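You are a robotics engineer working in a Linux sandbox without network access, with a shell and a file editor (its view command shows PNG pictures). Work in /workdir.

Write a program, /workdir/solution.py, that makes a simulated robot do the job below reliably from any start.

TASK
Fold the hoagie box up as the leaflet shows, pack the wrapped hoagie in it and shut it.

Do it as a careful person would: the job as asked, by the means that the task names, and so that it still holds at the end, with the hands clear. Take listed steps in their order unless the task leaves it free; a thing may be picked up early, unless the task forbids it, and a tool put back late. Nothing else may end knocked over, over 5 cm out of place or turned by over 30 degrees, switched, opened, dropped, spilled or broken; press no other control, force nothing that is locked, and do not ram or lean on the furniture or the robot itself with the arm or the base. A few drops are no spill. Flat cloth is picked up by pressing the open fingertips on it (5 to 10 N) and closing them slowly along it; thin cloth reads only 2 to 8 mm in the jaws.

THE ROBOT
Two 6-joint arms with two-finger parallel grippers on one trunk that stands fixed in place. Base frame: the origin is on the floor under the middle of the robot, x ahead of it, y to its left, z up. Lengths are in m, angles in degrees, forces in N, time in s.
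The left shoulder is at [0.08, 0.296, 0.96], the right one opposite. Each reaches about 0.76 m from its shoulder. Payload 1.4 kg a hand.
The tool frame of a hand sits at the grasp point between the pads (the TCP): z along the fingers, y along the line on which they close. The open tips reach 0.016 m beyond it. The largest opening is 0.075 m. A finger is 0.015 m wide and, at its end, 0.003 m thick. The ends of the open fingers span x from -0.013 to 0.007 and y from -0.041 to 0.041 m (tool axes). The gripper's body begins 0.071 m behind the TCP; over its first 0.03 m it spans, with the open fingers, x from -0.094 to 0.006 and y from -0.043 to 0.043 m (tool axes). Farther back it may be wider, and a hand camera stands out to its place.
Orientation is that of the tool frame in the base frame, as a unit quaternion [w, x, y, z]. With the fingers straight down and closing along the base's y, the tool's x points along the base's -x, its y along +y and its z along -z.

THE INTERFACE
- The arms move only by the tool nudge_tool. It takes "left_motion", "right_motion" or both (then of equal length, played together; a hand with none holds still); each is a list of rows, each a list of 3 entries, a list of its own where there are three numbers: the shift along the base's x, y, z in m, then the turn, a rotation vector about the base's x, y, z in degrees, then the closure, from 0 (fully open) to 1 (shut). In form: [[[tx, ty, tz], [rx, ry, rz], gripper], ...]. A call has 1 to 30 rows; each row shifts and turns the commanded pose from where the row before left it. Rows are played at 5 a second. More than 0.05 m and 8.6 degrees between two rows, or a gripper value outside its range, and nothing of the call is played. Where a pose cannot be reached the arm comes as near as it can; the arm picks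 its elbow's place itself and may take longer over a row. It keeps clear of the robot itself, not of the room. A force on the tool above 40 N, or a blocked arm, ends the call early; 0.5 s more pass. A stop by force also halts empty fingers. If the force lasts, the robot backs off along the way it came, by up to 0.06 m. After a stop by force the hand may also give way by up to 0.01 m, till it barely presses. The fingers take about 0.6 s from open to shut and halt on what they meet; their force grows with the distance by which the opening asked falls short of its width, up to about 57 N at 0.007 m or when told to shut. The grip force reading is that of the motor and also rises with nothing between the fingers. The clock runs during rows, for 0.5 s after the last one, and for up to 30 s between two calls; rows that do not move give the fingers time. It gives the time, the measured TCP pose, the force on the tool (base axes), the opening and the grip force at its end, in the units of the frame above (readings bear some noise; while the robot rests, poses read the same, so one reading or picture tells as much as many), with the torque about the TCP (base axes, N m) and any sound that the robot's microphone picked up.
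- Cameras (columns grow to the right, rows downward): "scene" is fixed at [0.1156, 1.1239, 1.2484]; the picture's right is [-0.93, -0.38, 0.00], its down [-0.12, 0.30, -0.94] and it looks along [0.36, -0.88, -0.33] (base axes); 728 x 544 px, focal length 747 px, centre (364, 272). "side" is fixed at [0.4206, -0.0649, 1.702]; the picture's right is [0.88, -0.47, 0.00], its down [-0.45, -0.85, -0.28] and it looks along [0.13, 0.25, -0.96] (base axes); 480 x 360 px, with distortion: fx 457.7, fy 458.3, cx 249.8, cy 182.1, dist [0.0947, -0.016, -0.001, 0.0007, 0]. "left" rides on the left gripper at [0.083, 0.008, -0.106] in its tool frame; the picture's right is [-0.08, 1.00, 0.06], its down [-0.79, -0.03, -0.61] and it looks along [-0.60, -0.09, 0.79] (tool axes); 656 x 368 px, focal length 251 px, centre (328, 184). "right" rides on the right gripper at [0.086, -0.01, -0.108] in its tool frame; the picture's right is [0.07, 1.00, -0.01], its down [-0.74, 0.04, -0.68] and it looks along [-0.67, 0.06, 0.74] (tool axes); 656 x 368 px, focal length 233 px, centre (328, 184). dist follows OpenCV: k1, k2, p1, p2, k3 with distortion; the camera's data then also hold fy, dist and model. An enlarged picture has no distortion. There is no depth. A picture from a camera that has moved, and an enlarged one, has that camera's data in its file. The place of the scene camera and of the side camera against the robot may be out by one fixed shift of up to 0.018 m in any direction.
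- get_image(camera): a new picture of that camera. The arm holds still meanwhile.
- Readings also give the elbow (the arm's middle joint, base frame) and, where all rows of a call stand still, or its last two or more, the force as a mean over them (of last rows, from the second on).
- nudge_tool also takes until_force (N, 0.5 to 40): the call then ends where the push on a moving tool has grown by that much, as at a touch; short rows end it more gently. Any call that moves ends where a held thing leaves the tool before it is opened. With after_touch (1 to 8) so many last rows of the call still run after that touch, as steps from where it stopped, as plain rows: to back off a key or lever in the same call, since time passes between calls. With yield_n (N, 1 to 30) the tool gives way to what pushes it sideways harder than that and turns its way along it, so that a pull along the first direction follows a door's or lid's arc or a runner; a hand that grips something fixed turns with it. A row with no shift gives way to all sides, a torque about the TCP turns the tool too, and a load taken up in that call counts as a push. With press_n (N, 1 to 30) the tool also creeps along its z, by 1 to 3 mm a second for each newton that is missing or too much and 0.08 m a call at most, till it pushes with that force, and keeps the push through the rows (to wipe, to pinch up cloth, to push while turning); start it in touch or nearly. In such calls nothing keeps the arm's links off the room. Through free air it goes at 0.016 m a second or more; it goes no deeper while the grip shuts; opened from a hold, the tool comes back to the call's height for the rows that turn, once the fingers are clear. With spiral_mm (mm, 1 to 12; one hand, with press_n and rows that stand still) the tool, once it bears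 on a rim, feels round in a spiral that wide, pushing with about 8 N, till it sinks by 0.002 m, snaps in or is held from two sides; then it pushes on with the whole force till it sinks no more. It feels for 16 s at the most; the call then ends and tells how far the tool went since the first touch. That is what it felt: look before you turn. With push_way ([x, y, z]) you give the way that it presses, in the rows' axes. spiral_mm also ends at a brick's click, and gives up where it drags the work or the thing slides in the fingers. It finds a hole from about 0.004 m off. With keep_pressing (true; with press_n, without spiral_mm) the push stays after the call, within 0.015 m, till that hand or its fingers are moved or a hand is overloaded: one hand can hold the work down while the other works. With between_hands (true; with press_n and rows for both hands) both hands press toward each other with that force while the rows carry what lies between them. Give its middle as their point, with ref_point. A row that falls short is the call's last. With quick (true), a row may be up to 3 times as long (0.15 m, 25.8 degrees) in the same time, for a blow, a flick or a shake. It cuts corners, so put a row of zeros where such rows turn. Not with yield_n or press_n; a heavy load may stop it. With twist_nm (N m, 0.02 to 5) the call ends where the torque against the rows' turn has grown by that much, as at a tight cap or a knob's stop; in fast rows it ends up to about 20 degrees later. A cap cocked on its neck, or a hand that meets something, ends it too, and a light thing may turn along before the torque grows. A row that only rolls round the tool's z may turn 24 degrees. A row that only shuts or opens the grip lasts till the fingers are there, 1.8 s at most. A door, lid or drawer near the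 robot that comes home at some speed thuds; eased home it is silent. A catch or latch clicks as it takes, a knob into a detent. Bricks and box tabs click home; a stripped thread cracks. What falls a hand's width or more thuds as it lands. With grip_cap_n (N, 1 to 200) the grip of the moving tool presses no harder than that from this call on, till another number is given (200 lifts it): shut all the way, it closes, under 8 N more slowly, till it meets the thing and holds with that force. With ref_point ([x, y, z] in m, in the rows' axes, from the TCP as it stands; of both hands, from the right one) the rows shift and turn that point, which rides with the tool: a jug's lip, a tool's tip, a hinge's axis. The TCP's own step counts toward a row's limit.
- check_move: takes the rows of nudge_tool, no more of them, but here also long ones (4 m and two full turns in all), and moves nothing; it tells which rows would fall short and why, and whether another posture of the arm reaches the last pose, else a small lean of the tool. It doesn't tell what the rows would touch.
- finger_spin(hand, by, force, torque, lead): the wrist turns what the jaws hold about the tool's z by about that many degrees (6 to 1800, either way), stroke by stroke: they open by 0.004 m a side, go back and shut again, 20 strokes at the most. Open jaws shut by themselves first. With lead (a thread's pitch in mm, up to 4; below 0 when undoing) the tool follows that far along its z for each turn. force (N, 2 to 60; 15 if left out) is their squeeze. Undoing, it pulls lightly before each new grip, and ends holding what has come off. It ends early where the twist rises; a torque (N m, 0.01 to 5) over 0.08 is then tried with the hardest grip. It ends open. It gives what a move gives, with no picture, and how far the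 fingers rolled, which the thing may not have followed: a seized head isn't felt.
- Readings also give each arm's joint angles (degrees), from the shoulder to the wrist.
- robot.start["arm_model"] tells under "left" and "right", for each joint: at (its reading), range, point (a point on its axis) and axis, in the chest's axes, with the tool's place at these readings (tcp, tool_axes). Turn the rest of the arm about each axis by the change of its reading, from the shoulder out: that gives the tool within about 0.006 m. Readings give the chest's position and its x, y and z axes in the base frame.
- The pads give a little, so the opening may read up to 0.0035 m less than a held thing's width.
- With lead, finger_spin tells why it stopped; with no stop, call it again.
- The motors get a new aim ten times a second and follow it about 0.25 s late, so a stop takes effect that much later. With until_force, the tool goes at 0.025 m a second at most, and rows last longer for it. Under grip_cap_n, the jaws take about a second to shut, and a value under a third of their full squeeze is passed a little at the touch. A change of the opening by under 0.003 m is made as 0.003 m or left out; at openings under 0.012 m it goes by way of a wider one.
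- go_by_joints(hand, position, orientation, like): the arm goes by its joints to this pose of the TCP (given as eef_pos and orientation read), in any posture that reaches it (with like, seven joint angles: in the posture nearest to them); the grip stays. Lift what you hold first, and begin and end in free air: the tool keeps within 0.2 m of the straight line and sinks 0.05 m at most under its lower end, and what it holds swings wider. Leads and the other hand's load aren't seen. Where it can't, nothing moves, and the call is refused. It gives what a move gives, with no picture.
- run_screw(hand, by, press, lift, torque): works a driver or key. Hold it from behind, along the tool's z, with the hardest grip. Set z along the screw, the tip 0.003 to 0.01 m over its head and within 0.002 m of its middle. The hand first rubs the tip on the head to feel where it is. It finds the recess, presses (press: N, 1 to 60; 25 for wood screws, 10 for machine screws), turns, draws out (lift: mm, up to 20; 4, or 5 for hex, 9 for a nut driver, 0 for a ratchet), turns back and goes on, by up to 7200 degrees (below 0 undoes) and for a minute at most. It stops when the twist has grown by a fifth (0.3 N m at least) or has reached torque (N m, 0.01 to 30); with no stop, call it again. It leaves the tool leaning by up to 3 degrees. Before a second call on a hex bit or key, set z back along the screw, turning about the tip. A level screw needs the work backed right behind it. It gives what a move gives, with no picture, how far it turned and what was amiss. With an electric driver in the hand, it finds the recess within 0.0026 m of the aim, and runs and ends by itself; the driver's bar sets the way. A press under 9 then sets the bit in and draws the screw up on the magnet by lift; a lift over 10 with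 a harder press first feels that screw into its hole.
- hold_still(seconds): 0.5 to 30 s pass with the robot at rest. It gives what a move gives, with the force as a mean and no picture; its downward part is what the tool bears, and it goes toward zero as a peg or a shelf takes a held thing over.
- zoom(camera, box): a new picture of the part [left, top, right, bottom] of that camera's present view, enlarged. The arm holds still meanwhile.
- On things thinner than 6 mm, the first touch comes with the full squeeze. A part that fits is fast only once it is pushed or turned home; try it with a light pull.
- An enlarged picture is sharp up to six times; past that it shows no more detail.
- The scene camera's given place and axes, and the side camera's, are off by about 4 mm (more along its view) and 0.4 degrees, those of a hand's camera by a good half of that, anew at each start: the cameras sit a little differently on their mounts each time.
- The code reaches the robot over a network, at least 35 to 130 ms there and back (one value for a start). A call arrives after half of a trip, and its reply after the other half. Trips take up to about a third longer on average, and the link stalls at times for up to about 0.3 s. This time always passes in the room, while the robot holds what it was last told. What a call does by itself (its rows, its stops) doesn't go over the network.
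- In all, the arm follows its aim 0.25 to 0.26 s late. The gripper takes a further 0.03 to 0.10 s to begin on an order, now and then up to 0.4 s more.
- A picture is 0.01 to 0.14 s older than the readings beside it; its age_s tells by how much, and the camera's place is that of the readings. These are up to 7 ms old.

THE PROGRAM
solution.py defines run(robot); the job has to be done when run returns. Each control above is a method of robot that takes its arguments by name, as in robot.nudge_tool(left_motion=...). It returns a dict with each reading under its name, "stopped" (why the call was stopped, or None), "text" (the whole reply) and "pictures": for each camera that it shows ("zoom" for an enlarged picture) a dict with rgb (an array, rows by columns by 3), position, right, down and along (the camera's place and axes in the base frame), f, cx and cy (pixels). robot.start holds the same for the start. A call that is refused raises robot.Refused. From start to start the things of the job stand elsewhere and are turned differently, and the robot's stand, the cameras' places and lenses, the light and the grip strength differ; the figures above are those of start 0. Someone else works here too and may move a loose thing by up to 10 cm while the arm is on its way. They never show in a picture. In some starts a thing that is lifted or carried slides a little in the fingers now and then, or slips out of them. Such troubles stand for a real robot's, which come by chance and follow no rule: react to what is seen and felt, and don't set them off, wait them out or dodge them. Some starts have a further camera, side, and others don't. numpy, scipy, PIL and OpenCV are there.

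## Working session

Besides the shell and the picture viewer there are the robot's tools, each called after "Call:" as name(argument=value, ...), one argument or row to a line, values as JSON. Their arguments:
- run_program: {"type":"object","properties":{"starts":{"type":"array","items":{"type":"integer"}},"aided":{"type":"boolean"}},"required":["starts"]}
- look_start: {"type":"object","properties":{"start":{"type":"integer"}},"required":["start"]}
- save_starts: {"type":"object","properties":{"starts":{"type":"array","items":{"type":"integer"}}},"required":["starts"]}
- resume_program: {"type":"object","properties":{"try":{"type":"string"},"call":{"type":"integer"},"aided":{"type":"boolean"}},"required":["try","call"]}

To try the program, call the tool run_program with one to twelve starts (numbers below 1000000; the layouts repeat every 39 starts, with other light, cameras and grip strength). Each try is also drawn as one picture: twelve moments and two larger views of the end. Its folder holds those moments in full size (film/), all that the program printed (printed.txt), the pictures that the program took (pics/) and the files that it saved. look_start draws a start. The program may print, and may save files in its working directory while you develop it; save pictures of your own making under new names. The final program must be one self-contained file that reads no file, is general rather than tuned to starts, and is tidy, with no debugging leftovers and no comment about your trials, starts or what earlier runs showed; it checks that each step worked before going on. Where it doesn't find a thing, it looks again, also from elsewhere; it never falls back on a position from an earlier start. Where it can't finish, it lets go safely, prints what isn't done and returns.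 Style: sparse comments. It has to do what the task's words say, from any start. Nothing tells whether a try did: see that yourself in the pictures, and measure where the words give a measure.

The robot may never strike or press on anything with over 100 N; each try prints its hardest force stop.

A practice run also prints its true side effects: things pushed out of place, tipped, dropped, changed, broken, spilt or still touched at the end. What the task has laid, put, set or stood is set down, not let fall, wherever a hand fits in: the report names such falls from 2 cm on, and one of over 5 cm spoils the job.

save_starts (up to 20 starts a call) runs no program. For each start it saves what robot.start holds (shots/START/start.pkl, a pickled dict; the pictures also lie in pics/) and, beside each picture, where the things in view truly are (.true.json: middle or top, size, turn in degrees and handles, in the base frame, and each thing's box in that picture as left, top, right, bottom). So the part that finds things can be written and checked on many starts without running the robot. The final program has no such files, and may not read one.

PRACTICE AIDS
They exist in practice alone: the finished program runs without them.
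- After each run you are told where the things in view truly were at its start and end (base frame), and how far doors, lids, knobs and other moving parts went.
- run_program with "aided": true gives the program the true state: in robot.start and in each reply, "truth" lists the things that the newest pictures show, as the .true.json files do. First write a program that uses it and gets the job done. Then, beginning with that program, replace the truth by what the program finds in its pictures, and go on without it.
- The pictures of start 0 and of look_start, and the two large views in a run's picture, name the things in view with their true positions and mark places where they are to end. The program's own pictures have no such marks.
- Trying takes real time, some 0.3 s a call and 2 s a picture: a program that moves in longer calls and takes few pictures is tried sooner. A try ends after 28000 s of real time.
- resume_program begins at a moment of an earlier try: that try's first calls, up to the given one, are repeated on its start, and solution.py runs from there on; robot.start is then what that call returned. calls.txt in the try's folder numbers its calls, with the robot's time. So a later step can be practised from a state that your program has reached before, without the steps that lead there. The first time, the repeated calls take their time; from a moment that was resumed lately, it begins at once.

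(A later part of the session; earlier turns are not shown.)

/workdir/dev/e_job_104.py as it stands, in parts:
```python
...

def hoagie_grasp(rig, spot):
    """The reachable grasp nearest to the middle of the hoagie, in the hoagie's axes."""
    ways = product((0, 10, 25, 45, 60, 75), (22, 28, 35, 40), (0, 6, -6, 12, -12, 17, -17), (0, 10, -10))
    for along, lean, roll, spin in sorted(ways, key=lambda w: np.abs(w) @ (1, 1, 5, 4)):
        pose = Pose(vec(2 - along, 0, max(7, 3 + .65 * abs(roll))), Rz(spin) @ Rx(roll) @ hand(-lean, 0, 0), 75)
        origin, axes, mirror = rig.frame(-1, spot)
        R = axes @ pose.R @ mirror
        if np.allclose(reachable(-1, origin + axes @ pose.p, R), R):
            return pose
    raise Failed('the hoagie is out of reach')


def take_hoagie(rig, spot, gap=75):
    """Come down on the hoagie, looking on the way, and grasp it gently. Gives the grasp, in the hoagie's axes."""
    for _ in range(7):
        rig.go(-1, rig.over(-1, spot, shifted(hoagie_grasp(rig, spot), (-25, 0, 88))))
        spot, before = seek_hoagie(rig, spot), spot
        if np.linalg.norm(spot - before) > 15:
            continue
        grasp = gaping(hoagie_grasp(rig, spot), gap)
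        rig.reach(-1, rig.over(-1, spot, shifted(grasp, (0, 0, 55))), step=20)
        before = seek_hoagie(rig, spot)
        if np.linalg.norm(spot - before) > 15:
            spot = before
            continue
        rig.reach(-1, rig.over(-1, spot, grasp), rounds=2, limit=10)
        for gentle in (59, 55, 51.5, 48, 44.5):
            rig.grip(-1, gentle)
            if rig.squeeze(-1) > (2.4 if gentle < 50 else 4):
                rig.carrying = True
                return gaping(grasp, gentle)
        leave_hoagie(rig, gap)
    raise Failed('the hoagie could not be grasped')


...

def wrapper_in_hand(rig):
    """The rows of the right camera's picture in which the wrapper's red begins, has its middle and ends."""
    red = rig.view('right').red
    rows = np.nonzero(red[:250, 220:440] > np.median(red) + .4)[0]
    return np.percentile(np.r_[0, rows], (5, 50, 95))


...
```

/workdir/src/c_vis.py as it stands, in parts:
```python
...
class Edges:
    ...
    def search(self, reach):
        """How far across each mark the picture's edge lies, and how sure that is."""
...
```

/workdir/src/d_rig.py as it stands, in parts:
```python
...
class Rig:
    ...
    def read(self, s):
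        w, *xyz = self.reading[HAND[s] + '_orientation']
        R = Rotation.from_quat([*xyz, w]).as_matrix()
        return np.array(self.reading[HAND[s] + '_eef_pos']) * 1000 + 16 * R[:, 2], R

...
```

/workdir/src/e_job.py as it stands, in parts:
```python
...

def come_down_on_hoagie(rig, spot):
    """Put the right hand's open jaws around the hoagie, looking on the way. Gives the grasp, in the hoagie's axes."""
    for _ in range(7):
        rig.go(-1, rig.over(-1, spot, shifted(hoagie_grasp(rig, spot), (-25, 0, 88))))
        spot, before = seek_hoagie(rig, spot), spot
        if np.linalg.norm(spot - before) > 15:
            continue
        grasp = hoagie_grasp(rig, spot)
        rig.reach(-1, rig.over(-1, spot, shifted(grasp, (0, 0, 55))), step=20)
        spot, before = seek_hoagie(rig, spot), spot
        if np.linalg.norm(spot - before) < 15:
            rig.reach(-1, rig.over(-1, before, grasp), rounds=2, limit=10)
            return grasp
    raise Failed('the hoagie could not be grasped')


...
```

```bash
cd /workdir && cat src/d_rig.py
```

```text
# ---------------------------------------------------------------- the robot
# Poses are written in the box's axes as for the left hand; for the right hand they are mirrored.

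Pose = namedtuple('Pose', 'p R gap force', defaults=(0, (0, 0, 0)))
LEVEL = {'z': 0, 'roll': 0, 'pitch': 0}


class Failed(Exception):
    pass


class Slipped(Failed):
    pass


def hand(ahead, inward, spin):
    """Fingers down, then leant so that the wrist goes ahead and inward; spin 90 has the camera inward."""
    return Ry(ahead) @ Rx(inward) @ Rz(spin) @ DOWN


def turned(pose, centre, turn):
    return pose._replace(p=centre + turn @ (pose.p - vec(*centre)), R=turn @ pose.R)


def shifted(pose, by):
    return pose._replace(p=pose.p + vec(*by))


def backed(pose, by):
    return shifted(pose, -by * pose.R[:, 2])


def gaping(pose, gap):
    return pose._replace(gap=gap, force=(0, 0, 0))


def pushing(pose, *force):
    return pose._replace(force=force)


WATCH = Pose((-25, 200, 130), hand(-10, -25, 5))


class Rig:
    """The robot, with the best estimate of the box's state and of the errors of the arms and cameras."""

    def __init__(self, robot):
        self.robot, self.reading = robot, robot.start
        self.scene = robot.start['pictures']['scene']
        self.mean = np.r_[400, 130, 737., np.zeros(N_BOX + 42)]
        self.cov = np.diag(np.r_[200, 200, 15, .01, .01, 40, [.01] * 16, HAND_SPREAD, HAND_SPREAD, FIXED_SPREAD] ** 2)
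        self.table, self.edge, self.flat, self.carrying, self.heard = self.mean[2], None, True, (), ''
        self.views, self.fixed, self.holder, self.hold = [], {}, 0, None
        self.aim = {s: self.read(s) for s in HAND}
        self.gap = {s: self.opening(s) for s in HAND}
        self.trim = {s: np.zeros(3) for s in HAND}
        self.fell_short, self.match = False, 0

    def __getitem__(self, key):
        return self.mean[IX[key]]

    def opening(self, s):
        return self.reading[HAND[s] + '_opening'] * 1000

    def squeeze(self, s):
        return self.reading[HAND[s] + '_gripper_force']

    def read(self, s):
        w, *xyz = self.reading[HAND[s] + '_orientation']
        R = Rotation.from_quat([*xyz, w]).as_matrix()
        return np.array(self.reading[HAND[s] + '_eef_pos']) * 1000 + 16 * R[:, 2], R

    def real(self, s):
        errors = self.mean[ERRORS[HAND[s]]]
        tip, R = bent(s, *self.read(s), errors[:6])
        return tip + errors[6:9], R

    def frame(self, s, spot=None):
        x, y, yaw = self.mean[SPOT] if spot is None else spot[:3]
        mirror = np.diag([1., s, 1])
        return vec(x, y, self.table), Rz(yaw) @ mirror, mirror

    def at(self, s):
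        (origin, axes, mirror), (tip, R) = self.frame(s), self.real(s)
        return Pose((tip - origin) @ axes, axes.T @ R @ mirror, self.gap[s])

    def over(self, s, spot, pose):
        """The pose that is written for a thing standing at this x, y and yaw."""
        (origin, axes, _), (there, its_axes, _) = self.frame(s), self.frame(s, spot)
        return pose._replace(p=(there + its_axes @ pose.p - origin) @ axes, R=axes.T @ its_axes @ pose.R)

    def panel(self, s, name, changes=()):
        state = self.mean[:N_BOX] - np.r_[self.mean[:2], self.table, 0, 0, self['yaw'], np.zeros(16)]
        for key, value in dict(changes).items():
            state[IX[key]] = value
        (R, t), k, mirror = panel_frames(state), list(PANELS).index(name), np.diag([1., s, 1])
        return mirror @ R[k] @ mirror, mirror @ t[k]

    def on(self, s, name, pose, changes=()):
        """Where a pose that is written for the flat blank has gone with this panel."""
        R, t = self.panel(s, name, changes)
        return pose._replace(p=R @ pose.p + t, R=R @ pose.R)

    def command(self, s, pose):
        (origin, axes, mirror), errors = self.frame(s), self.mean[ERRORS[HAND[s]]]
        tip = origin + axes @ pose.p - errors[6:9]
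        tip, R = bent(s, tip, reachable(s, tip, axes @ pose.R @ mirror), -errors[:6])
        return (*loaded(s, tip, R, axes @ pose.force), pose.gap)

    def rows_to(self, aims, goals, step):
        """Rows that take the fingertips straight from the aims to the goals, each with the aims after it."""
        turns = {s: rotvec(goals[s][1] @ aims[s][1].T) for s in goals}
        n = int(max(max(np.linalg.norm(goals[s][0] - aims[s][0]) / step, np.linalg.norm(turns[s]) / 8) for s in goals)) + 1
        rows, now, done = [], dict(aims), 1
        while done <= n:
            row, lagging = {}, False
            for s, (tip, _, gap) in goals.items():
                tip = aims[s][0] + (tip - aims[s][0]) * done / n
                turn = rotvec(reachable(s, tip, rot(turns[s] * done / n) @ aims[s][1]) @ now[s][1].T)
                if np.linalg.norm(turn) > 8.4:
                    turn, lagging = unit(turn) * 8.4, True
                R = rot(turn) @ now[s][1]
                shift = tip - now[s][0] - 16 * (R - now[s][1])[:, 2]
                row[s], now[s] = [(shift / 1000).tolist(), turn.tolist(), float(np.clip(1 - gap / 75, 0, 1))], (tip, R)
            rows.append((row, dict(now)))
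            done += not lagging
        return rows

    def move(self, ways, step=25, **options):
        """Play a list of poses for one hand or for both together."""
        length = max(map(len, ways.values()))
        goals = [{s: self.command(s, way[min(i, len(way) - 1)]) for s, way in ways.items()} for i in range(length)]
        for s in ways:
            self.trim[s] = np.zeros(3)
        self.play(goals, step, options)

    def play(self, goals, step, options):
        for _ in range(6):
            rows, aims = [], self.aim
            for i, goal in enumerate(goals):
                rows += [(*row, i) for row in self.rows_to(aims, goal, step)]
                aims = rows[-1][1]
            while rows:
                part, rows = rows[:30], rows[30:]
                motion = {HAND[s] + '_motion': [row[0][s] for row in part] for s in goals[0]}
                self.note(self.robot.nudge_tool(**motion, **options))
                aims, options = [self.aim] + [row[1] for row in part], {}
                self.aim = dict(aims[-1])
                self.gap.update({s: goal[2] for s, goal in goals[part[-1][2]].items()})
                short = {s: text for s, (key, text) in product(HAND, self.reading.items()) if key.startswith(f'{HAND[s]} hand out of reach')}
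                reason = self.reading['stopped'] or ''.join(short.values())
                if reason:
                    break
            else:
                return self.feel_load()
            row = re.search(r'row (\d+)', reason)
            row = int(row[1]) if row else len(part)
            goals = goals[part[:row][-1][2]:]
            if self.reading['stopped']:
                # A stop drops the commands of both arms, so a holding hand gets its own anew.
                goals = [{**{s: (*self.aim[s], self.gap[s]) for s in HAND}, **goal} for goal in goals]
                self.aim = {s: self.read(s) for s in HAND}
                if 'left the tool' not in reason:
                    raise Failed(reason)
                self.feel_load()
            else:
                self.aim, self.fell_short = dict(aims[row]), True
                for s in short:
                    self.return_to(s, *aims[row - 1][s])
                    goals[0][s] = *self.aim[s], goals[0][s][2]
        raise Failed(reason)

    def feel_load(self):
        if any(self.squeeze(s) < .8 for s in self.carrying):
            raise Slipped('the hoagie slipped out of the fingers')

    def return_to(self, s, tip, R):
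        """After a row that fell short the command is no longer known: set it to an aim that was in reach."""
        self.aim[s] = tip, R
        with suppress(self.robot.Refused):
            self.note(self.robot.go_by_joints(hand=HAND[s], position=((tip - 16 * R[:, 2]) / 1000).tolist(),
                                              orientation=np.roll(Rotation.from_matrix(R).as_quat(), 1).tolist()))

    def go(self, s, *poses, **options):
        self.move({s: poses}, **options)

    def steer(self, ways, step=10, rounds=3, limit=22, **options):
        """Like move, but the soft arms are then corrected until the fingertips are at the last pose."""
        trim, self.fell_short = {s: self.trim[s] for s in ways}, False
        for _ in range(rounds):
            self.move({s: [shifted(pose, trim[s]) for pose in way] for s, way in ways.items()}, step, **options)
            ways = {s: way[-1:] for s, way in ways.items()}
            miss = {s: way[0].p - self.at(s).p for s, way in ways.items()}
            if self.fell_short or max(map(np.linalg.norm, miss.values())) < 2.5:
                break
            for s in ways:
                trim[s] = trim[s] + .9 * miss[s]
                trim[s] = unit(trim[s]) * min(np.linalg.norm(trim[s]), limit)
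        self.trim.update(trim)

    def reach(self, s, *poses, **options):
        self.steer({s: poses}, **options)

    def grip(self, s, gap, **options):
        self.play([{s: (*self.aim[s], gap)}], 10, options)

    def pinches(self, s):
        return 1 < self.opening(s) < 6

    def pinch(self, s):
        self.grip(s, 0)
        return self.pinches(s)

    def watch(self, *sides):
        spot = max(self['x'], 390), self['y'], np.clip(self['yaw'], -15, 15)
        self.move({s: [self.over(s, spot, WATCH)] for s in sides})

    def wait(self, seconds):
        self.note(self.robot.hold_still(seconds=seconds))

    def note(self, reading):
        self.reading = reading
        self.heard += str(reading.get('heard') or '')

    def view(self, name, about=None, size=300):
        if name == 'scene' and about is not None:
            wide, full = self.scene, vec(*np.shape(self.scene['rgb'])[1::-1])
            q = np.array([wide[k] for k in ('right', 'down', 'along')]) @ (about - 1000 * np.array(wide['position']))
            half = full / 2 * min(2 * wide['f'] * size / q[2] / full[0], 1)
            centre = np.clip(vec(wide['cx'], wide['cy']) + wide['f'] * q[:2] / q[2], half, full - half)
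            picture = self.robot.zoom(camera=name, box=[int(a) for a in (*centre - half, *centre + half)])['pictures']['zoom']
        else:
            picture = self.robot.get_image(camera=name)['pictures'][name]
        spheres = np.vstack([arm_spheres(s, *self.real(s), self.opening(s)) for s in HAND])
        return View(name, picture, {s: self.read(s) for s in HAND}, self.mean[ERRORS[name]], spheres)

    def prior(self, expected, resting):
        spreads = {'x': (None, 7), 'y': (None, 7), 'yaw': (None, 3)}
        if not self.flat:
            spreads.update({key: (None, 3) for key in KEYS[6:]}, z=(0, 99), roll=(0, .4), pitch=(0, .7))
        mean, cov = self.mean.copy(), self.cov.copy()
        for key, (value, spread) in {**spreads, **self.fixed, **expected}.items():
            i = IX[key]
            cov[i] = cov[:, i] = 0
            cov[i, i] = spread ** 2
            if value is not None:
                mean[i] = value + self.table * (key == 'z')
        if not self.flat and 'z' not in expected:
            height = np.zeros(len(mean))
            height[[IX['z'], IX['pitch']]] = 1, -resting / 58
            gain = cov @ height / (height @ cov @ height + .4)
            mean, cov = mean + gain * (self.table - height @ mean), cov - np.outer(gain, height @ cov)
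        return mean, cov

    def look(self, *outcomes, resting=0):
        """Measure the box anew. Each outcome tells what may have changed, as key: (value or None, spread).
        A tilted box touches the table at u = resting."""
        priors = [self.prior(expected, resting) for expected in outcomes or [{}]]
        self.views = [self.view(name, priors[0][0][:3] + vec(50, 0, 50)) for name in CAMERAS]
        self.settle(priors)

    def likeliest(self, priors, elsewhere=None):
        fits = []
        for mean, cov in priors:
            mean = mean.copy()
            if elsewhere is not None:
                mean[SPOT] = elsewhere[SPOT]
            fits.append(fit(self.views, mean, cov, mean))
        return max(fits, key=lambda f: f.merit + 5 * (f is fits[0]))

    def settle(self, priors):
        """Take the outcome that fits best. The step may also have done less or nothing, or the box may have moved."""
        hoped, spread = priors[0]
        if (abs(hoped - self.mean) > 1.5 * np.sqrt(np.diag(spread)) + 3).any():
            priors = priors + [((hoped + self.mean) / 2, spread), (self.mean, spread)]
        best = self.likeliest(priors)
        for view, (mean, _) in product(self.views[::-1], priors[:1] + priors[1:][-1:]):
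            if best.edges_found < (.5 if self.fixed else .38) or best.card_missing > .13:
                moved = self.likeliest(priors, sweep(view, mean[:N_BOX], 210, 45)[0])
                if moved.edges_found > .38 and moved.merit > best.merit:
                    best = moved
        if np.linalg.norm((best.mean - hoped)[SPOT] * (1, 1, 2)) > 12:
            best = max(best, self.likeliest(priors, best.mean), key=lambda f: f.merit)
        if best.edges_found < .12 or best.card_missing > .2:
            raise Failed('the box was lost from sight')
        self.match = best.edges_found
        if self.flat:
            self.mean, self.cov, self.table = best.mean, best.cov, best.mean[2]
        else:
            self.mean[:N_BOX] = best.mean[:N_BOX]
```

```bash
cd /workdir && sed -n 355,405p src/e_job.py; echo ......; sed -n 590,954p src/e_job.py
```

```text
    here = rig.at(1)
    rig.go(1, shifted(here, (-50, 0, 75)), here._replace(p=(20, 170, 230)), WATCH)


def take_front(rig, s, place=work_spot):
    for _ in range(4):
        tipped = rig['front'] + rig['pitch'] < 14
        if tipped and not rock_back(rig):
            stop_rocking(rig)
            rig.look()
            continue
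        slope = rig['front'] + rig['pitch']
        grip = gaping(front_grip(rig, s, max(slope, 50)), 66 if slope < 35 else 36)
        rig.go(s, backed(grip, 60))
        rig.reach(s, grip, step=15, rounds=2)
        held = rig.pinch(s)
        if tipped:
            stop_rocking(rig)
        if held:
            break
        rig.go(s, grip, backed(grip, 70))
        rig.watch(s)
        rig.look({'front': (None, 10)})
    else:
        raise Failed('the front wall could not be pinched')
    if slope < 80:
        stages = ((12, 60, 3), (4, 72, 3)) * int(slope < 35) + ((0, 85, 5), (0, 92, 10))
        rig.go(s, *(pushing(front_grip(rig, s, a, {'roll': 0, 'pitch': p, 'z': .9 * p, 'front': a - p}), 0, 0, -n)
                    for p, a, n in stages), step=12)
    rig.look({'front': (87, 5), 'back': (None, 6)})
    (R, t), here = rig.panel(s, 'front'), rig.at(s)
    rig.holder, rig.hold = s, Pose((here.p - t) @ R, R.T @ here.R)
    carry_box(rig, place)


def carry_box(rig, place):
    s, spot = rig.holder, place(rig)
    if (abs(rig.mean[SPOT] - spot) > (15, 20, 5)).any():
        lifted = shifted(holding(rig, s, 0), (0, 0, 3))
        rig.go(s, lifted)
        rig.reach(s, rig.over(s, spot, lifted), step=15)
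        rig.go(s, rig.over(s, spot, holding(rig, s)), step=10)
        rig.look({**moved_to(spot), 'front': (88, 4)})
    else:
        rig.go(s, holding(rig, s), step=10)
        rig.look({'front': (88, 4)})


def leave_front(rig):
    s, rest = rig.holder, 88 if rig.fixed else 68
    rig.go(s, *(holding(rig, s, n, a) for n, a in ((3, 88), (2, 44 + rest / 2), (0, rest))), step=15)
......
            rig.fixed.update(side_shape(s, 90, 80, 99, 90, 90, spread=1), front=(90, 1.5), back=(90.5, 1.5))
            return
    raise Failed(f'the {HAND[s]} side wall did not click home')


def fold_back_ear(rig, s):
    """The holding hand leans over to the lid meanwhile: if the back wall tipped forward, the ear would jam."""
    flatten_wing(rig, s)
    front = 106
    for _ in range(4):
        rig.go(-s, holding(rig, -s, front=front), step=10)
        rig.look({'front': (front + 2, 4), 'back': (None, 5)})
        if rig['back'] < 89:
            break
        front += np.clip((rig['back'] - 86) / 2, 2, 5)
    fold_ear(rig, s, 'back ear')
    rig.go(-s, holding(rig, -s), step=10)
    rig.look({'front': (88, 4), 'back': (90, 4)})


# ---------------------------------------------------------------- packing

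END_GRASP = Pose(vec(-56, 0, 10), hand(-33, 0, 0))


def move_box(rig, place):
    rig.watch(1, -1)
    take_front(rig, 1, place)
    leave_front(rig)


def by_the_ends(rig, spot, up, gap=None):
    """The ways on which both hands come to the ends of a hoagie that is so far above this spot."""
    grasp = shifted(END_GRASP, (0, 0, up))
    return {s: [rig.over(s, spot + (0, 0, 90 + 90 * s), gaping(grasp, gap or rig.gap[s]))] for s in HAND}


def lower_load(rig):
    sides, rig.carrying = rig.carrying, ()
    here = {s: rig.at(s) for s in sides if rig.squeeze(s) > .8}
    if here:
        rig.move({s: [shifted(pose, (0, 0, 18 - pose.p[2]))] for s, pose in here.items()}, 8)
    rig.carrying = sides


def lift_in(rig, spot, inside):
    """One hand alone would have to grip too hard, so both lift the hoagie over the front wall."""
    gap, up, middle = 66 if inside else 74, 20 if inside else 82, rig.mean[SPOT] + (0, 0, 90)
    rig.steer(by_the_ends(rig, spot, 68, gap), 25, 2)
    spot, before = see_hoagie(rig, spot), spot
    if spot is None or np.linalg.norm(spot - before) > 20:
        return
    rig.steer(by_the_ends(rig, spot, 42, gap), 15, 2)
    rig.steer(by_the_ends(rig, spot, 0, gap), 10, 2, 10)
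    try:
        close_gently(rig, 1, -1)
        for place, height in (spot, up), (middle, up), (middle, up / 2), (middle, 3):
            rig.steer(by_the_ends(rig, place, height), 15, 2)
    except Slipped:
        lower_load(rig)
    leave_hoagie(rig, 64)


def pack(rig):
    """Slide the hoagie round to the front of the box and lift it in from there."""
    spot = seek_hoagie(rig)
    for attempt in range(10):
        u, v, _ = rig.over(1, spot, Pose(np.zeros(3), DOWN)).p
        x, y, yaw = rig.mean[SPOT]
        inside = abs(u) < 55 and abs(v) < 110
        if abs(u) < 30 and abs(v) < 11 + attempt:
            rig.watch(1, -1)
            rig.look()
            return
        if inside or -165 < u < -108 and abs(v) < 60 and abs(spot[2] - yaw - 90) < 14:
            lift_in(rig, spot, inside)
            rig.look()
            spot = see_hoagie(rig, rig.mean[SPOT])
            rig.watch(1)
            spot = seek_hoagie(rig, rig.real(-1)[0]) if spot is None else spot
        elif x < packing_spot(rig)[0] - 22 or abs(y - 20) > 70 or abs(yaw) > 12:
            move_box(rig, packing_spot)
            spot = seek_hoagie(rig, spot)
        else:
            way = [(x + 60, y - 270, 45), (max(x - 120, edge_x(rig, y - 255) + 50), y - 255, 84), (x - 128, y - 130, 90), (x - 128, y, 90)]
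            spot = slide_hoagie(rig, spot, *way[0 if u > 110 else 1 if u > -75 or v < -230 else 3:])
            rig.look()
    raise Failed('the hoagie could not be put in the box')


# ---------------------------------------------------------------- the lid

BACKSTOP = Pose(vec(60, 55, 24), Rz(-8) @ hand(0, -56, 0))
LID_HINGE = vec(52.5, 0, 62.6)


def bring_back(rig):
    if not work_spot(rig)[0] - 35 < rig['x'] < 480 or abs(rig['y'] - 10) > 45 or abs(rig['yaw']) > 12:
        move_box(rig, work_spot)


def lid_turned(pose, angle):
    return turned(pose, LID_HINGE, Ry(-angle))


def wing_pinch(bend, gap=0):
    pose = Pose(vec(52.5, 130.8, 118.6), hand(0, -52, -90), gap)
    return lid_turned(turned(pose, (52.5, 104.8, 0), Rz(bend)), -5)


def wing_jaws(v, before, gap, push=(0, 0)):
    """Jaws from the side around lid and wing, the front one so far before the lid."""
    return Pose(vec(57.5 - before + gap / 2, v, 112), hand(3, -55, -90), gap, (-push[0], -push[1], 0))


def bend_wing(rig, s):
    rig.go(s, *(pushing(wing_pinch(a), 0, 0, -2) for a in (35, 60, 90, 110, 125)), step=12)
    rig.wait(3)
    rig.go(s, wing_pinch(100), wing_pinch(75))
    rig.grip(s, 30)
    rig.go(s, backed(wing_pinch(75, 30), 45), Pose((10, 165, 135), wing_pinch(45).R, 30), wing_jaws(160, 32, 60))


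def squeeze_wings(rig, holds):
    """Squeeze bent wings flat on the lid. A hand for which a pose is given holds the lid there instead."""
    rig.move({s: [wing_jaws(128, 32, 60)] for s in HAND if s not in holds})
    for way, (inward, down), step in (([wing_jaws(108, 32, 60, (.5, 4)), wing_jaws(86, 28, 60, (-1, 3))], (2.5, 1), 10),
                                      ([wing_jaws(82, 20, 36, (0, 2))], (1.5, 1), 5), ([wing_jaws(82, 8, 10)], (0, 0), 5)):
        rig.move({s: [pushing(holds[s], 0, -inward, -down)] if s in holds else way for s in HAND}, step)


def fold_wings(rig):
    for attempt in range(4):
        bends = {s: rig['wing', s] for s in HAND}
        if min(bends.values()) > 86 - 2 * attempt:
            return
        bring_back(rig)
        flat = [s for s in HAND if bends[s] < 50]
        rig.move({s: [Pose((20, 230, 150), hand(-10, -40, -70), 60),
                      backed(wing_pinch(bends[s], 60), 50) if s in flat else wing_jaws(160, 32, 60)] for s in HAND})
        if flat:
            rig.steer({s: [wing_pinch(bends[s], 60)] for s in flat}, 20, 2)
            if not all([rig.pinch(s) for s in flat]):
                raise Failed('the wings could not be pinched')
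            last = flat[-1]
            if -last in flat:
                bend_wing(rig, -last)
            squeeze_wings(rig, {last: wing_pinch(bends[last])})
            bend_wing(rig, last)
        squeeze_wings(rig, {-s: wing_jaws(82, 8, 10) for s in flat[-1:]})
        rig.wait(4)
        rig.move({s: [wing_jaws(82, 28, 50)] for s in HAND})
        rig.move({s: [wing_jaws(125, 28, 50), wing_jaws(170, 28, 50)] for s in HAND}, 15)
        rig.watch(1, -1)
        rig.look(*({('wing', 1): (a, 10), ('wing', -1): (b, 10), 'lid': (-10, 6)} for a, b in product((96, 62, 10), repeat=2)))
    raise Failed('the wings do not stay folded')


def tuck_pinch(lid, tuck, gap=0, along=32, v=5):
    pose = Pose(vec(52.5, v, 164.1 + along), hand(0, -55, -90), gap)
    return lid_turned(turned(pose, (52.5, 0, 164.1), Ry(-tuck)), lid)


def fold_tuck(rig):
    """A left fingertip behind the box keeps it from sliding, from here on until the lid is shut."""
    bring_back(rig)
    rig.go(1, shifted(BACKSTOP, (22, 140, 70)), shifted(BACKSTOP, (22, 0, 0)))
    for attempt in range(3):
        grip = tuck_pinch(rig['lid'] + 1.45 * (rig['back'] - 90), rig['tuck'], 52, 35)
        rig.go(-1, Pose((40, 190, 230), hand(0, -55, -90), 52), backed(grip, 70))
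        rig.steer({1: [shifted(BACKSTOP, (2, 0, 0))], -1: [grip]}, 20)
        if rig.pinch(-1):
            rig.move({1: [pushing(BACKSTOP, -1.5, 0, 0)],
                      -1: [pushing(tuck_pinch(-5, a), 1, 0, -6) for a in (35, 60, 84 + 6 * attempt)]}, 12)
            rig.wait(3)
            rig.move({1: [shifted(BACKSTOP, (3, 0, 0))], -1: [tuck_pinch(-5, 45)]})
        rig.grip(-1, 30)
        rig.go(-1, backed(rig.at(-1), 60))
        rig.look({'tuck': (44, 12), 'lid': (None, 7)})
        if rig['tuck'] > 36 - 3 * attempt:
            return
    raise Failed('the tuck flap does not stay folded')


def lid_press(angle, moment=0, r=68, gap=70):
    """The rear jaw on the lid."""
    c, s = cs(angle)
    tilt = Ry(np.interp(angle, (66, 85), (-25, 0)))
    tip = vec(52.5 - r * s + 4 * c, -BACKSTOP.p[1], 62.6 + r * c + 4 * s)
    return Pose(tip - tilt[:, 0] * gap / 2, tilt @ hand(0, -24, -90), gap, vec(-c, 0, -s) * moment / r)


def corner_jaws(lid, tuck, gap, push=(0, 0), clear=4.5, along=38):
    """Jaws astride the tuck flap's crease, the front one on the flap."""
    c, s = cs(lid + tuck)
    tilt = Ry(min(88 - lid - tuck / 2, .21 * (lid + tuck) - 28))
    tip = tuck_pinch(lid, tuck, 0, along, -BACKSTOP.p[1]).p + clear * vec(c, 0, s)
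    return Pose(tip + tilt[:, 0] * gap / 2, tilt @ hand(0, -24, -90), gap, (push[0], 0, -push[1]))


def look_at_lid(rig, lid, tuck, spread=7):
    others = ({'lid': (a, 7), 'tuck': (b, 11)} for a, b in product((-5, 15, 35, 55, 72), (45, 80, 110, 135)))
    rig.look({'lid': (lid, spread), 'tuck': (tuck, 1.3 * spread)}, *others)


def tucked(rig):
    return rig['lid'] > 56 and rig['lid'] + rig['tuck'] > 162


def draw_lid(rig, along, over):
    """Bear down on the flap with the front jaw, so that the box cannot slide, and draw the lid over by it."""
    lid, tuck = rig['lid'] + 1.4 * (rig['back'] - 90), rig['tuck']
    near = corner_jaws(lid, tuck, 74, (0, 0), 15, along)
    rig.move({1: [shifted(BACKSTOP, (22, 140, 70)), shifted(BACKSTOP, (22, 0, 0))], -1: [shifted(near, (0, 30, 50)), shifted(near, (12, 0, 0))]})
    rig.steer({1: [shifted(BACKSTOP, (2, 0, 0))], -1: [corner_jaws(lid + 2, tuck + 2, 74, (-.5, 0), along=along)]})
    rig.reach(-1, corner_jaws(lid + 9, max(tuck + 8, 68), 74, (-1.3, 3.5), along=along), rounds=1)
    rig.reach(-1, corner_jaws(over - 6, max(tuck + 8, 76), 74, (-.5, 4.5), along=along), rounds=2)
    rig.steer({1: [pushing(BACKSTOP, -2, 0, 0)], -1: [corner_jaws(over, 92, 74, (3, 6.5))]}, rounds=2)
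    look_at_lid(rig, over, 92)


def let_go_of_lid(rig):
    rig.grip(-1, 74, grip_cap_n=200)
    here = Pose(rig.at(-1).p, hand(0, -24, -90), 74)
    rig.move({1: [shifted(BACKSTOP, (20, 0, 0)), shifted(BACKSTOP, (20, 140, 70)), WATCH],
              -1: [backed(here, 40), backed(here, 120), WATCH]})


def jaw_tip(rig, which):
    """The tip of the right hand's front (-1) or rear (1) jaw."""
    here = rig.at(-1)
    return here.p + which * here.R[:, 1] * rig.opening(-1) / 2


def shove_back(rig):
    """Push the box back to the work spot with two fingertips, as the lid now leans over its front wall."""
    goal, tip = (work_spot(rig)[0] + 5, rig['y'], 0), Pose(vec(-57, 80, 30), hand(-22, -20, -90))
    if rig['x'] < goal[0] - 25 or abs(rig['yaw']) > 10:
        before = shifted(tip, (-22, 0, 0))
        rig.move({s: [backed(before, 110), before] for s in HAND})
        rig.steer({s: [rig.over(s, goal, pushing(tip, 1, 0, 0))] for s in HAND}, rounds=2)
        rig.move({s: [rig.over(s, goal, pose) for pose in (before, backed(before, 110), WATCH)] for s in HAND})
        rig.look(moved_to(goal))


def tuck_in(rig):
    """Close the jaws on lid and flap, so that the flap clears the front wall, and lower it behind that."""
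    along = 46
    for _ in range(4):
        over = np.clip(2 * rig['lid'], 29, 40)
        draw_lid(rig, along, over)
        along += np.clip(.6 * (rig['lid'] - over), -6, 5)
        if rig['tuck'] > 72:
            rig.steer({1: [pushing(BACKSTOP, -2, 0, 0)], -1: [corner_jaws(over + 1, 95, 74, (3, 6.5))]}, rounds=2)
            closing = (corner_jaws(over + 2, a, gap, (3, 6.5), along=36) for a, gap in np.linspace((97, 68), (114, 45), 6))
            rig.reach(-1, *closing, rounds=1, step=3, grip_cap_n=14)
            look_at_lid(rig, over, 111)
        if rig['tuck'] > 92:
            gap = np.interp(rig['tuck'], (100, 118), (36, 44))
            rig.reach(-1, corner_jaws(over + 6, 115, gap + 1, (2.5, 6), 3, 36), corner_jaws(48, 116, gap, (1.5, 5.5), 2, 35), step=5, rounds=2)
            for lid in (68, 77):
                rig.reach(-1, corner_jaws(lid, 117, gap - 4, (2.5, 5.5), 2, 33), step=7)
                look_at_lid(rig, 69, 116)
                if tucked(rig):
                    return
                if rig['lid'] + rig['tuck'] < 162:
                    break
        let_go_of_lid(rig)
        look_at_lid(rig, rig['lid'] / 2, rig['tuck'] / 2 + 12)
        shove_back(rig)
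    raise Failed('the tuck flap did not go in behind the front wall')


def push_lid_down(rig):
    """Roll the front jaw out from behind the front wall while the rear one keeps the lid from rising, then push."""
    here = pushing(gaping(rig.at(-1), rig.opening(-1) + 2), 2, 0, -5.5)
    tilt = np.degrees(np.arctan2(here.R[2, 1], here.R[0, 1]))
    rig.go(-1, *(turned(here, jaw_tip(rig, 1), Ry(k * (tilt - 14))) for k in (.5, 1)), step=3, grip_cap_n=200)
    rig.move({1: [BACKSTOP], -1: [lid_press(75, 420, 68, 54)]}, 3)
    rig.go(-1, lid_press(82, 500), lid_press(90, 900), step=5)
    rig.wait(8)
    let_go_of_lid(rig)
    look_at_lid(rig, 91, 89, 3)


def shut_lid(rig):
    """Tuck the flap in, press the lid home at its front edge and look along it from both ends."""
    if rig['lid'] > 8:
        look_at_lid(rig, rig['lid'], rig['tuck'])
    if not tucked(rig):
        tuck_in(rig)
        push_lid_down(rig)
    for moment in (1000, 1400, 1800):
        if not tucked(rig):
            break
        above = lid_press(rig['lid'] - 6, 0, 86, 0)
        rig.go(-1, backed(above, 60), above)
        rig.go(-1, lid_press(90, moment, 86, 0), step=5)
        rig.wait(6)
        rig.go(-1, above, backed(above, 60), WATCH)
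        rig.move({s: [Pose((0, 235, 60), hand(0, -55, 0))] for s in HAND})
        look_at_lid(rig, 91, 89, 3)
        rig.watch(1, -1)
        if rig['lid'] + rig['back'] > 175 and rig.match > .48:
            return
    raise Failed('the lid does not stay shut')


# ---------------------------------------------------------------- the job

# What is done, the hand that holds the front wall meanwhile, the function and its arguments.
STEPS = [('finding the box', 0, survey),
         ('moving the hoagie aside', 0, clear_the_way),
         ('folding the back wall', 0, fold_back_wall),
         ('folding the front wall', 0, take_front, -1),
         ('folding the left back ear', -1, fold_back_ear, 1),
         ('folding the right back ear', 1, fold_back_ear, -1),
         ('folding the right front ear', 1, fold_ear, -1, 'front ear'),
         ('folding the left front ear', -1, fold_ear, 1, 'front ear'),
         ('folding the left side wall', -1, fold_side_wall, 1),
         ('folding the right side wall', 1, fold_side_wall, -1),
         ('making room for the hoagie', 1, carry_box, packing_spot),
         ('packing the hoagie', 0, pack),
         ('folding the wings', 0, fold_wings),
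         ('folding the tuck flap', 0, fold_tuck),
         ('shutting the lid', 0, shut_lid)]


def let_go(rig):
    """Put down what is held and draw both hands away."""
    lower_load(rig)
    rig.carrying = ()
    rig.holder, opened = 0, {s: gaping(rig.at(s), min(rig.opening(s) + 28, 75)) for s in HAND}
    rig.move({s: [pose] * 3 for s, pose in opened.items()}, grip_cap_n=200)
    for s in sorted(HAND, key=lambda s: -opened[s].p[2]):
        rig.go(s, backed(opened[s], 60), shifted(backed(opened[s], 60), (0, 50, 40)))
        rig.watch(s)


def perform(rig, holder, step, *args):
    """Do one step; if it goes wrong, let go, look and begin it anew."""
    for attempt in range(3):
        try:
            if attempt:
                let_go(rig)
                if step is not survey:
                    rig.look()
            hold_with(rig, holder)
            return step(rig, *args)
        except Failed:
            if attempt == 2:
                raise


def run(robot):
    rig = Rig(robot)
    for i, (_, *step) in enumerate(STEPS):
        try:
            perform(rig, *step)
        except (Failed, robot.Refused) as reason:
            with suppress(Failed, robot.Refused):
                let_go(rig)
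            print(f"Stopped, as {reason}. Not done: {', '.join(name for name, *_ in STEPS[i:])}.")
            return
    print('The box is folded, packed and shut.')
```

```bash
cd /workdir && grep -n "^def \|^[A-Z_]* = " dev/e_job_104.py | sed -n 1,80p; python - <<'E'
import re
t=open('/workdir/dev/e_job_104.py').read()
for n in ['hoagie_grasp','close_gently','come_down_on_hoagie','take_hoagie','wrapper_in_hand','lift_in','pack','slide_hoagie','leave_hoagie']:
    m=re.search(r'^def %s\(.*?(?=^\S)'%n,t[t.find('def '+n):] if 'def '+n in t else '',re.S|re.M)
    i=t.find('def '+n+'(')
    if i>=0:
        j=t.find('\n\n\n',i)
        print(t[i:j]);print()
E
```

```text
5:SURVEY = [Pose(p, hand(*lean)) for p, lean in (
11:def find_blank(rig):
27:def find_edge(rig):
33:def survey(rig):
49:def edge_x(rig, y):
53:def bending_spot(rig):
57:def work_spot(rig):
63:def see_hoagie(rig, about):
73:def seek_hoagie(rig, about=None):
84:def hoagie_grasp(rig, spot):
96:def take_hoagie(rig, spot, gap=75):
119:def leave_hoagie(rig, gap=72):
125:def slide_hoagie(rig, spot, *goals):
133:def clear_the_way(rig):
147:def drag(rig, goal):
174:def moved_to(spot, spread=10):
178:def slide_to_edge(rig):
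188:def wing_grip(spin, bend):
193:def back_turned(pose, angle):
197:def take_blank(rig):
227:BASE_HOLD = Pose(vec(-36, 15, 4), hand(-46, -20, -95))
230:def lid_push(angle, moment=0, r=92, v=98, spin=22, gap=None):
238:def hard_push(angle, moment=0):
245:def hold_base(rig):
250:def start_back_wall(rig):
270:def fold_back_wall(rig):
306:def front_grip(rig, s, pitch, changes=()):
311:def holding(rig, s, push=22, front=88, roll=0, pitch=0):
320:def rock_back(rig):
342:def stop_rocking(rig):
347:def take_front(rig, s):
387:def leave_front(rig):
397:def hold_with(rig, s):
407:def fold_ear(rig, s, name):
433:def flatten_wing(rig, s):
455:def spoke(angle):
459:def side_grip(angle, gap=0, moment=0):
464:def side_push(outer, inner=0, moment=150, r=40):
473:def start_side_wall(rig, s):
501:def right_back_wall(rig, s):
511:def side_cradle(outer, lean, gap=74):
517:def roll_side_wall(rig, s):
532:def side_shape(s, *angles, spread=3):
536:def lock_side_wall(rig, s):
563:def fold_side_wall(rig, s):
579:def fold_back_ear(rig, s):
596:def bring_back(rig):
603:def wrapper_in_hand(rig):
610:def carried(grasp, u, v, z):
614:def lift_in(rig, grasp):
626:def pack(rig):
656:BACKSTOP = Pose(vec(60, 55, 24), Rz(-8) @ hand(0, -56, 0))
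657:LID_HINGE = vec(52.5, 0, 62.6)
660:def lid_turned(pose, angle):
664:def wing_pinch(bend, gap=0):
669:def wing_jaws(v, before, gap, push=(0, 0)):
674:def bend_wing(rig, s):
682:def squeeze_wings(rig, holds):
690:def fold_wings(rig):
717:def tuck_pinch(lid, tuck, gap=0, along=32, v=5):
722:def fold_tuck(rig):
743:def lid_press(angle, moment=0, r=68, gap=70):
751:def corner_jaws(lid, tuck, gap, push=(0, 0), clear=4.5, along=38):
759:def look_at_lid(rig, lid, tuck, spread=7):
764:def tucked(rig):
768:def draw_lid(rig, along, over):
780:def let_go_of_lid(rig):
787:def jaw_tip(rig, which):
793:def shove_back(rig):
804:def tuck_in(rig):
832:def push_lid_down(rig):
844:def shut_lid(rig):
870:STEPS = [('finding the box', 0, survey),
886:def let_go(rig):
898:def perform(rig, holder, step, *args):
913:def run(robot):
def hoagie_grasp(rig, spot):
    """The reachable grasp nearest to the middle of the hoagie, in the hoagie's axes."""
    ways = product((0, 10, 25, 45, 60, 75), (22, 28, 35, 40), (0, 6, -6, 12, -12, 17, -17), (0, 10, -10))
    for along, lean, roll, spin in sorted(ways, key=lambda w: np.abs(w) @ (1, 1, 5, 4)):
        pose = Pose(vec(2 - along, 0, max(7, 3 + .65 * abs(roll))), Rz(spin) @ Rx(roll) @ hand(-lean, 0, 0), 75)
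        origin, axes, mirror = rig.frame(-1, spot)
        R = axes @ pose.R @ mirror
        if np.allclose(reachable(-1, origin + axes @ pose.p, R), R):
            return pose
    raise Failed('the hoagie is out of reach')

def take_hoagie(rig, spot, gap=75):
    """Come down on the hoagie, looking on the way, and grasp it gently. Gives the grasp, in the hoagie's axes."""
    for _ in range(7):
        rig.go(-1, rig.over(-1, spot, shifted(hoagie_grasp(rig, spot), (-25, 0, 88))))
        spot, before = seek_hoagie(rig, spot), spot
        if np.linalg.norm(spot - before) > 15:
            continue
        grasp = gaping(hoagie_grasp(rig, spot), gap)
        rig.reach(-1, rig.over(-1, spot, shifted(grasp, (0, 0, 55))), step=20)
        before = seek_hoagie(rig, spot)
        if np.linalg.norm(spot - before) > 15:
            spot = before
            continue
        rig.reach(-1, rig.over(-1, spot, grasp), rounds=2, limit=10)
        for gentle in (59, 55, 51.5, 48, 44.5):
            rig.grip(-1, gentle)
            if rig.squeeze(-1) > (2.4 if gentle < 50 else 4):
                rig.carrying = True
                return gaping(grasp, gentle)
        leave_hoagie(rig, gap)
    raise Failed('the hoagie could not be grasped')

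def wrapper_in_hand(rig):
    """The rows of the right camera's picture in which the wrapper's red begins, has its middle and ends."""
    red = rig.view('right').red
    rows = np.nonzero(red[:250, 220:440] > np.median(red) + .4)[0]
    return np.percentile(np.r_[0, rows], (5, 50, 95))

def lift_in(rig, grasp):
    """Lift the hoagie over the side wall, unless it sags in the jaws: then put it down again."""
    here, before = rig.at(-1), wrapper_in_hand(rig)
    rig.reach(-1, shifted(here, (0, 0, 20)), carried(grasp, -3, 240, 35), carried(grasp, -3, 228, 90), step=20, rounds=2)
    if not -44 < (wrapper_in_hand(rig) - before)[0] < 18:
        rig.reach(-1, carried(grasp, -3, 245, 35), shifted(here, (0, 0, 8)), rounds=2)
        return
    rig.reach(-1, carried(grasp, -3, 0, 90), step=25, rounds=2)
    rig.reach(-1, carried(grasp, 0, 3, 40), rounds=2)
    rig.reach(-1, carried(grasp, 2, 3, 4), rounds=2)

def pack(rig):
    beside, spot = vec(*work_spot(rig)) + (25, -255, 84), seek_hoagie(rig)
    for attempt in range(12):
        u, v, _ = rig.over(-1, spot, Pose(vec(4, 0, 0), DOWN)).p
        outside = abs(u) > 60 or abs(v) > 115
        if abs(u) < 30 and abs(v) < 9 + attempt:
            rig.watch(-1)
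            rig.look()
            return
        if outside and np.linalg.norm(spot - beside) > 40:
            spot = slide_hoagie(rig, spot, *[beside + (90, 0, -40)] * int(u > 150), beside)
            rig.look()
            continue
        if outside:
            bring_back(rig)
        grasp = take_hoagie(rig, spot, 75 if outside else 68)
        with suppress(Slipped):
            if outside:
                lift_in(rig, grasp)
            else:
                rig.reach(-1, shifted(rig.at(-1), (0, 0, 12)), step=8, rounds=2)
                rig.reach(-1, carried(grasp, 0, 3, 12), carried(grasp, 2, 3, 4), rounds=2)
        leave_hoagie(rig, 66)
        rig.look()
        spot = seek_hoagie(rig, rig.real(-1)[0])
    raise Failed('the hoagie could not be put in the box')

def slide_hoagie(rig, spot, *goals):
    grasp = shifted(take_hoagie(rig, spot), (0, 0, 3))
    with suppress(Slipped):
        rig.reach(-1, *(rig.over(-1, goal, grasp) for goal in goals), step=15, rounds=2)
    leave_hoagie(rig)
    return seek_hoagie(rig, goals[-1])

def leave_hoagie(rig, gap=72):
    here, rig.carrying = gaping(rig.at(-1), gap), False
    rig.go(-1, here)
    rig.go(-1, shifted(here, (0, 0, 55)), backed(shifted(here, (0, 0, 55)), 40))
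```

```bash
cd /workdir && ls dev; cat dev/h2.py; python dev/h2.py 105_224 19; cat dev/build.py
```

```text
build.py
cal1.py
cal2.py
d_rig_093.py
d_rig_100.py
d_rig_104.py
dry.py
dry2.py
e1.py
e10.py
e11.py
e12.py
e13.py
e14.py
e15.py
e16.py
e17.py
e18.py
e19.py
e2.py
e20.py
e21.py
e22.py
e23.py
e24.py
e25.py
e26.py
e27.py
e28.py
e29.py
e3.py
e30.py
e31.py
e32.py
e33.py
e34.py
e4.py
e5.py
e6.py
e7.py
e8.py
e9.py
e_job_079.py
e_job_088.py
e_job_093.py
e_job_100.py
e_job_104.py
ed.py
geo.py
h.py
h2.py
harness.py
hd.py
hf.py
hg.py
hm.py
hs.py
ht.py
hv.py
jump.py
kin.py
last.sh
lay2.py
layout.py
layouts.pkl
lib0.py
lid.py
lk.py
lock.py
mk.sh
model.py
mont.py
orient.py
pv.sh
q.py
rect.py
res.py
shut_ok.py
side.py
stats.py
steps.py
sum.py
tk.py
tp.py
tr.py
vc.py
ve.py
vt.py
walls.py
wing.py
"""h2.py RUN [n]: two-handed lift: for each hand the tip (estimated) against the true hoagie (along, across, above its bottom), opening/force"""
import sys; A=sys.argv[1:]; sys.argv=sys.argv[:1]; sys.path.insert(0,'/workdir/dev')
from lk import *
T=pickle.load(open(f"/workdir/runs/{A[0].replace('_','_start')}/trace.pkl",'rb')); n=0; z0=None
for step,w,r,mean,table in T:
    h=[t for t in r.get('truth',[]) if t['name']=='wrapped hoagie']
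    if h and z0 is None: z0=h[0]['centre'][2]
    if step==11 and (n or w.startswith('lift_in')) and n<int((A+[20])[1]):
        n+=1; g=Rig.__new__(Rig); g.mean,g.table,g.reading,g.gap=mean,table,r,{1:0,-1:0}
        print(f"{r['t']:.0f} {w.split(':')[-1]}{'S'*bool(r['stopped'])}",*[f"{g.at(s).p} {g.opening(s):.0f}/{g.squeeze(s):.1f}" for s in HAND],*[f"H{(1000*np.array(t['centre'])-[*mean[:2],1000*z0])@Rz(mean[5])} t{t['tilt']} y{t['yaw']:.0f}" for t in h])
526 638 [-124 72 78] 74/0.0 [-129 41 76] 72/0.1 H[-119 20 0] t0 y88
528 642 [-122 71 54] 74/0.1 [-128 39 55] 72/0.0 H[-119 20 0] t0 y88
528 642 [-123 71 53] 74/0.1 [-129 41 52] 72/0.1 H[-119 20 0] t0 y88
530 643 [-122 71 10] 74/0.0 [-129 41 10] 72/0.0 H[-119 20 0] t0 y88
531 103 [-123 71 10] 57/0.1 [-129 42 9] 57/0.1 H[-119 20 0] t0 y88
532 103S [-123 71 10] 49/0.0 [-128 42 9] 49/1.9 H[-118 20 0] t0 y87
533 103 [-123 71 10] 49/0.1 [-129 42 9] 49/1.7 H[-118 20 0] t0 y87
535 107S [-123 72 10] 44/6.5 [-129 42 9] 49/0.0 H[-119 20 0] t0 y88
536 107 [-123 71 10] 44/6.2 [-128 41 9] 49/0.0 H[-119 20 0] t0 y88
538 107 [-123 72 9] 46/2.6 [-128 41 9] 46/3.1 H[-118 20 0] t0 y88
541 647 [-125 72 86] 46/2.9 [-130 42 84] 46/3.3 H[-121 20 75] t1 y87
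542 647 [-125 72 90] 46/2.3 [-130 42 91] 46/3.2 H[-121 20 81] t2 y87
544 647 [-0 57 93] 46/2.9 [-0 59 93] 46/3.1 H[6 4 84] t3 y90
545 647 [-1 56 91] 46/2.2 [-1 57 92] 46/3.3 H[6 4 82] t3 y90
546 647 [-0 56 54] 46/2.4 [-1 58 52] 46/2.8 H[6 4 43] t3 y90
546 647S [1 57 52] 46/3.3 [-1 57 51] 46/2.4 H[6 4 42] t3 y90
548 647 [0 57 51] 46/2.9 [-1 56 49] 46/2.3 H[7 5 40] t4 y90
549 647 [6 54 16] 46/2.4 [6 54 16] 46/2.2 H[14 4 4] t4 y91
549 647 [6 54 16] 46/3.6 [6 54 16] 46/2.7 H[13 4 4] t3 y91
"""build.py [truth=1] [err=0] [last=N] [run=NNN_startK step=I]"""
import sys,pickle,re,glob
A=dict(a.split('=') for a in sys.argv[1:]); rd=lambda f:open('/workdir/'+f).read()
def source(A):
    head=''.join(rd('src/'+f) for f in ('a_geo.py','b_arm.py','c_vis.py','d_rig.py')); job=rd('src/e_job.py'); res=None
    for name in A['run'].split(',') if 'run' in A else []:
        d=glob.glob(f"/workdir/runs/{name.replace('_start','_').replace('_','_start')}")[0]; t,r=pickle.load(open(d+'/cp.pkl','rb'))[int(A['step'])]; res={**(res or {}),t:r}
        L=open(d+'/calls.txt').read().splitlines(); print(d.split('/')[-1],t,[l[:60] for l in L if 'image' not in l and 'zoom' not in l and any(abs(float(x)-t)<.3 for x in re.findall(r'(\d+\.\d+) s',l))])
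    n=head.count('\n')
    return head+job+f"\nJOB0, JOB1, USE_TRUTH, SHOW_ERR, LAST, RELOOK, RESUME = {n}, {n+job.count(chr(10))}, {A.get('truth',0)}, {A.get('err',0)}, {A.get('last',99)}, {A.get('relook',0)}, {res!r}\n"+rd('dev/harness.py')
if __name__=='__main__': s=source(A); compile(s,'s','exec'); open('/workdir/solution.py','w').write(s)
```

```bash
cd /workdir && python - <<'E'
import re
t=open('/workdir/dev/e_job_093.py').read()
for n in ['hoagie_grasp','take_hoagie','wrapper_in_hand','lift_in','pack','slide_hoagie','leave_hoagie']:
    i=t.find('def '+n+'(')
    if i>=0:
        j=t.find('\n\n\n',i)
        print(t[i:j]);print()
E
ls -d runs/* 2>/dev/null | tail -5; ls
```

```text
def hoagie_grasp(rig, spot):
    """The reachable grasp nearest to the middle of the hoagie, in the hoagie's axes."""
    ways = product((0, 10, 25, 45, 60, 75), (22, 28, 35, 40), (0, 6, -6, 12, -12, 17, -17), (0, 10, -10))
    for along, lean, roll, spin in sorted(ways, key=lambda w: np.abs(w) @ (1, 1, 5, 4)):
        pose = Pose(vec(2 - along, 0, max(7, 3 + .65 * abs(roll))), Rz(spin) @ Rx(roll) @ hand(-lean, 0, 0), 75)
        origin, axes, mirror = rig.frame(-1, spot)
        R = axes @ pose.R @ mirror
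        if np.allclose(reachable(-1, origin + axes @ pose.p, R), R):
            return pose
    raise Failed('the hoagie is out of reach')

def take_hoagie(rig, spot, gap=75):
    """Look at the hoagie from just above it and grasp it gently. Gives the grasp, in the hoagie's axes."""
    for _ in range(6):
        rig.go(-1, rig.over(-1, spot, shifted(hoagie_grasp(rig, spot), (-25, 0, 88))), grip_cap_n=200)
        spot, before = seek_hoagie(rig, spot), spot
        if np.linalg.norm(spot - before) < 15:
            grasp = gaping(hoagie_grasp(rig, spot), gap)
            rig.reach(-1, rig.over(-1, spot, shifted(grasp, (0, 0, 60))), step=20)
            rig.reach(-1, rig.over(-1, spot, grasp), rounds=2, limit=10)
            rig.grip(-1, 0, grip_cap_n=6)
            rig.wait(1)
            rig.carrying = 35 < rig.opening(-1) < 64
            if rig.carrying:
                return gaping(grasp, 0)
            leave_hoagie(rig, gap)
    raise Failed('the hoagie could not be grasped')

def wrapper_in_hand(rig):
    """The rows of the right camera's picture in which the wrapper's red begins, has its middle and ends."""
    red = rig.view('right').red
    rows = np.nonzero(red[:250, 220:440] > np.median(red) + .4)[0]
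    return np.percentile(np.r_[0, rows], (5, 50, 95))

def lift_in(rig, grasp):
    """Lift the hoagie over the side wall, unless it sags in the jaws: then put it down again."""
    here, before = rig.at(-1), wrapper_in_hand(rig)
    rig.reach(-1, shifted(here, (0, 0, 20)), carried(grasp, -3, 240, 35), carried(grasp, -3, 228, 90), step=20, rounds=2)
    if not -44 < (wrapper_in_hand(rig) - before)[0] < 18:
        rig.reach(-1, carried(grasp, -3, 245, 35), shifted(here, (0, 0, 8)), rounds=2)
        return
    rig.reach(-1, carried(grasp, -3, 0, 90), step=25, rounds=2)
    rig.reach(-1, carried(grasp, 0, 3, 40), rounds=2)
    rig.reach(-1, carried(grasp, 2, 3, 4), rounds=2)

def pack(rig):
    beside, spot = vec(*work_spot(rig)) + (25, -255, 84), seek_hoagie(rig)
    for attempt in range(12):
        u, v, _ = rig.over(-1, spot, Pose(vec(4, 0, 0), DOWN)).p
        outside = abs(u) > 60 or abs(v) > 115
        if abs(u) < 30 and abs(v) < 9 + attempt:
            rig.watch(-1)
            rig.look()
            return
        if outside and np.linalg.norm(spot - beside) > 40:
            spot = slide_hoagie(rig, spot, *[beside + (90, 0, -40)] * int(u > 150), beside)
            rig.look()
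            continue
        if outside:
            bring_back(rig)
        grasp = take_hoagie(rig, spot, 75 if outside else 68)
        with suppress(Slipped):
            if outside:
                lift_in(rig, grasp)
            else:
                rig.reach(-1, shifted(rig.at(-1), (0, 0, 12)), step=8, rounds=2)
                rig.reach(-1, carried(grasp, 0, 3, 12), carried(grasp, 2, 3, 4), rounds=2)
        leave_hoagie(rig, 66)
        rig.look()
        spot = seek_hoagie(rig, rig.real(-1)[0])
    raise Failed('the hoagie could not be put in the box')

def slide_hoagie(rig, spot, *goals):
    grasp = shifted(take_hoagie(rig, spot), (0, 0, 3))
    with suppress(Slipped):
        rig.reach(-1, *(rig.over(-1, goal, grasp) for goal in goals), step=15, rounds=2)
    leave_hoagie(rig)
    return seek_hoagie(rig, goals[-1])

def leave_hoagie(rig, gap=72):
    here, rig.carrying = gaping(rig.at(-1), gap), False
    rig.go(-1, here, grip_cap_n=200)
    rig.go(-1, shifted(here, (0, 0, 55)), backed(shifted(here, (0, 0, 55)), 40))

runs/104_start224
runs/105_start203
runs/105_start213
runs/105_start224
runs/105_start230
__pycache__
dev
pics
runs
shots
solution.py
src
start0
view
```

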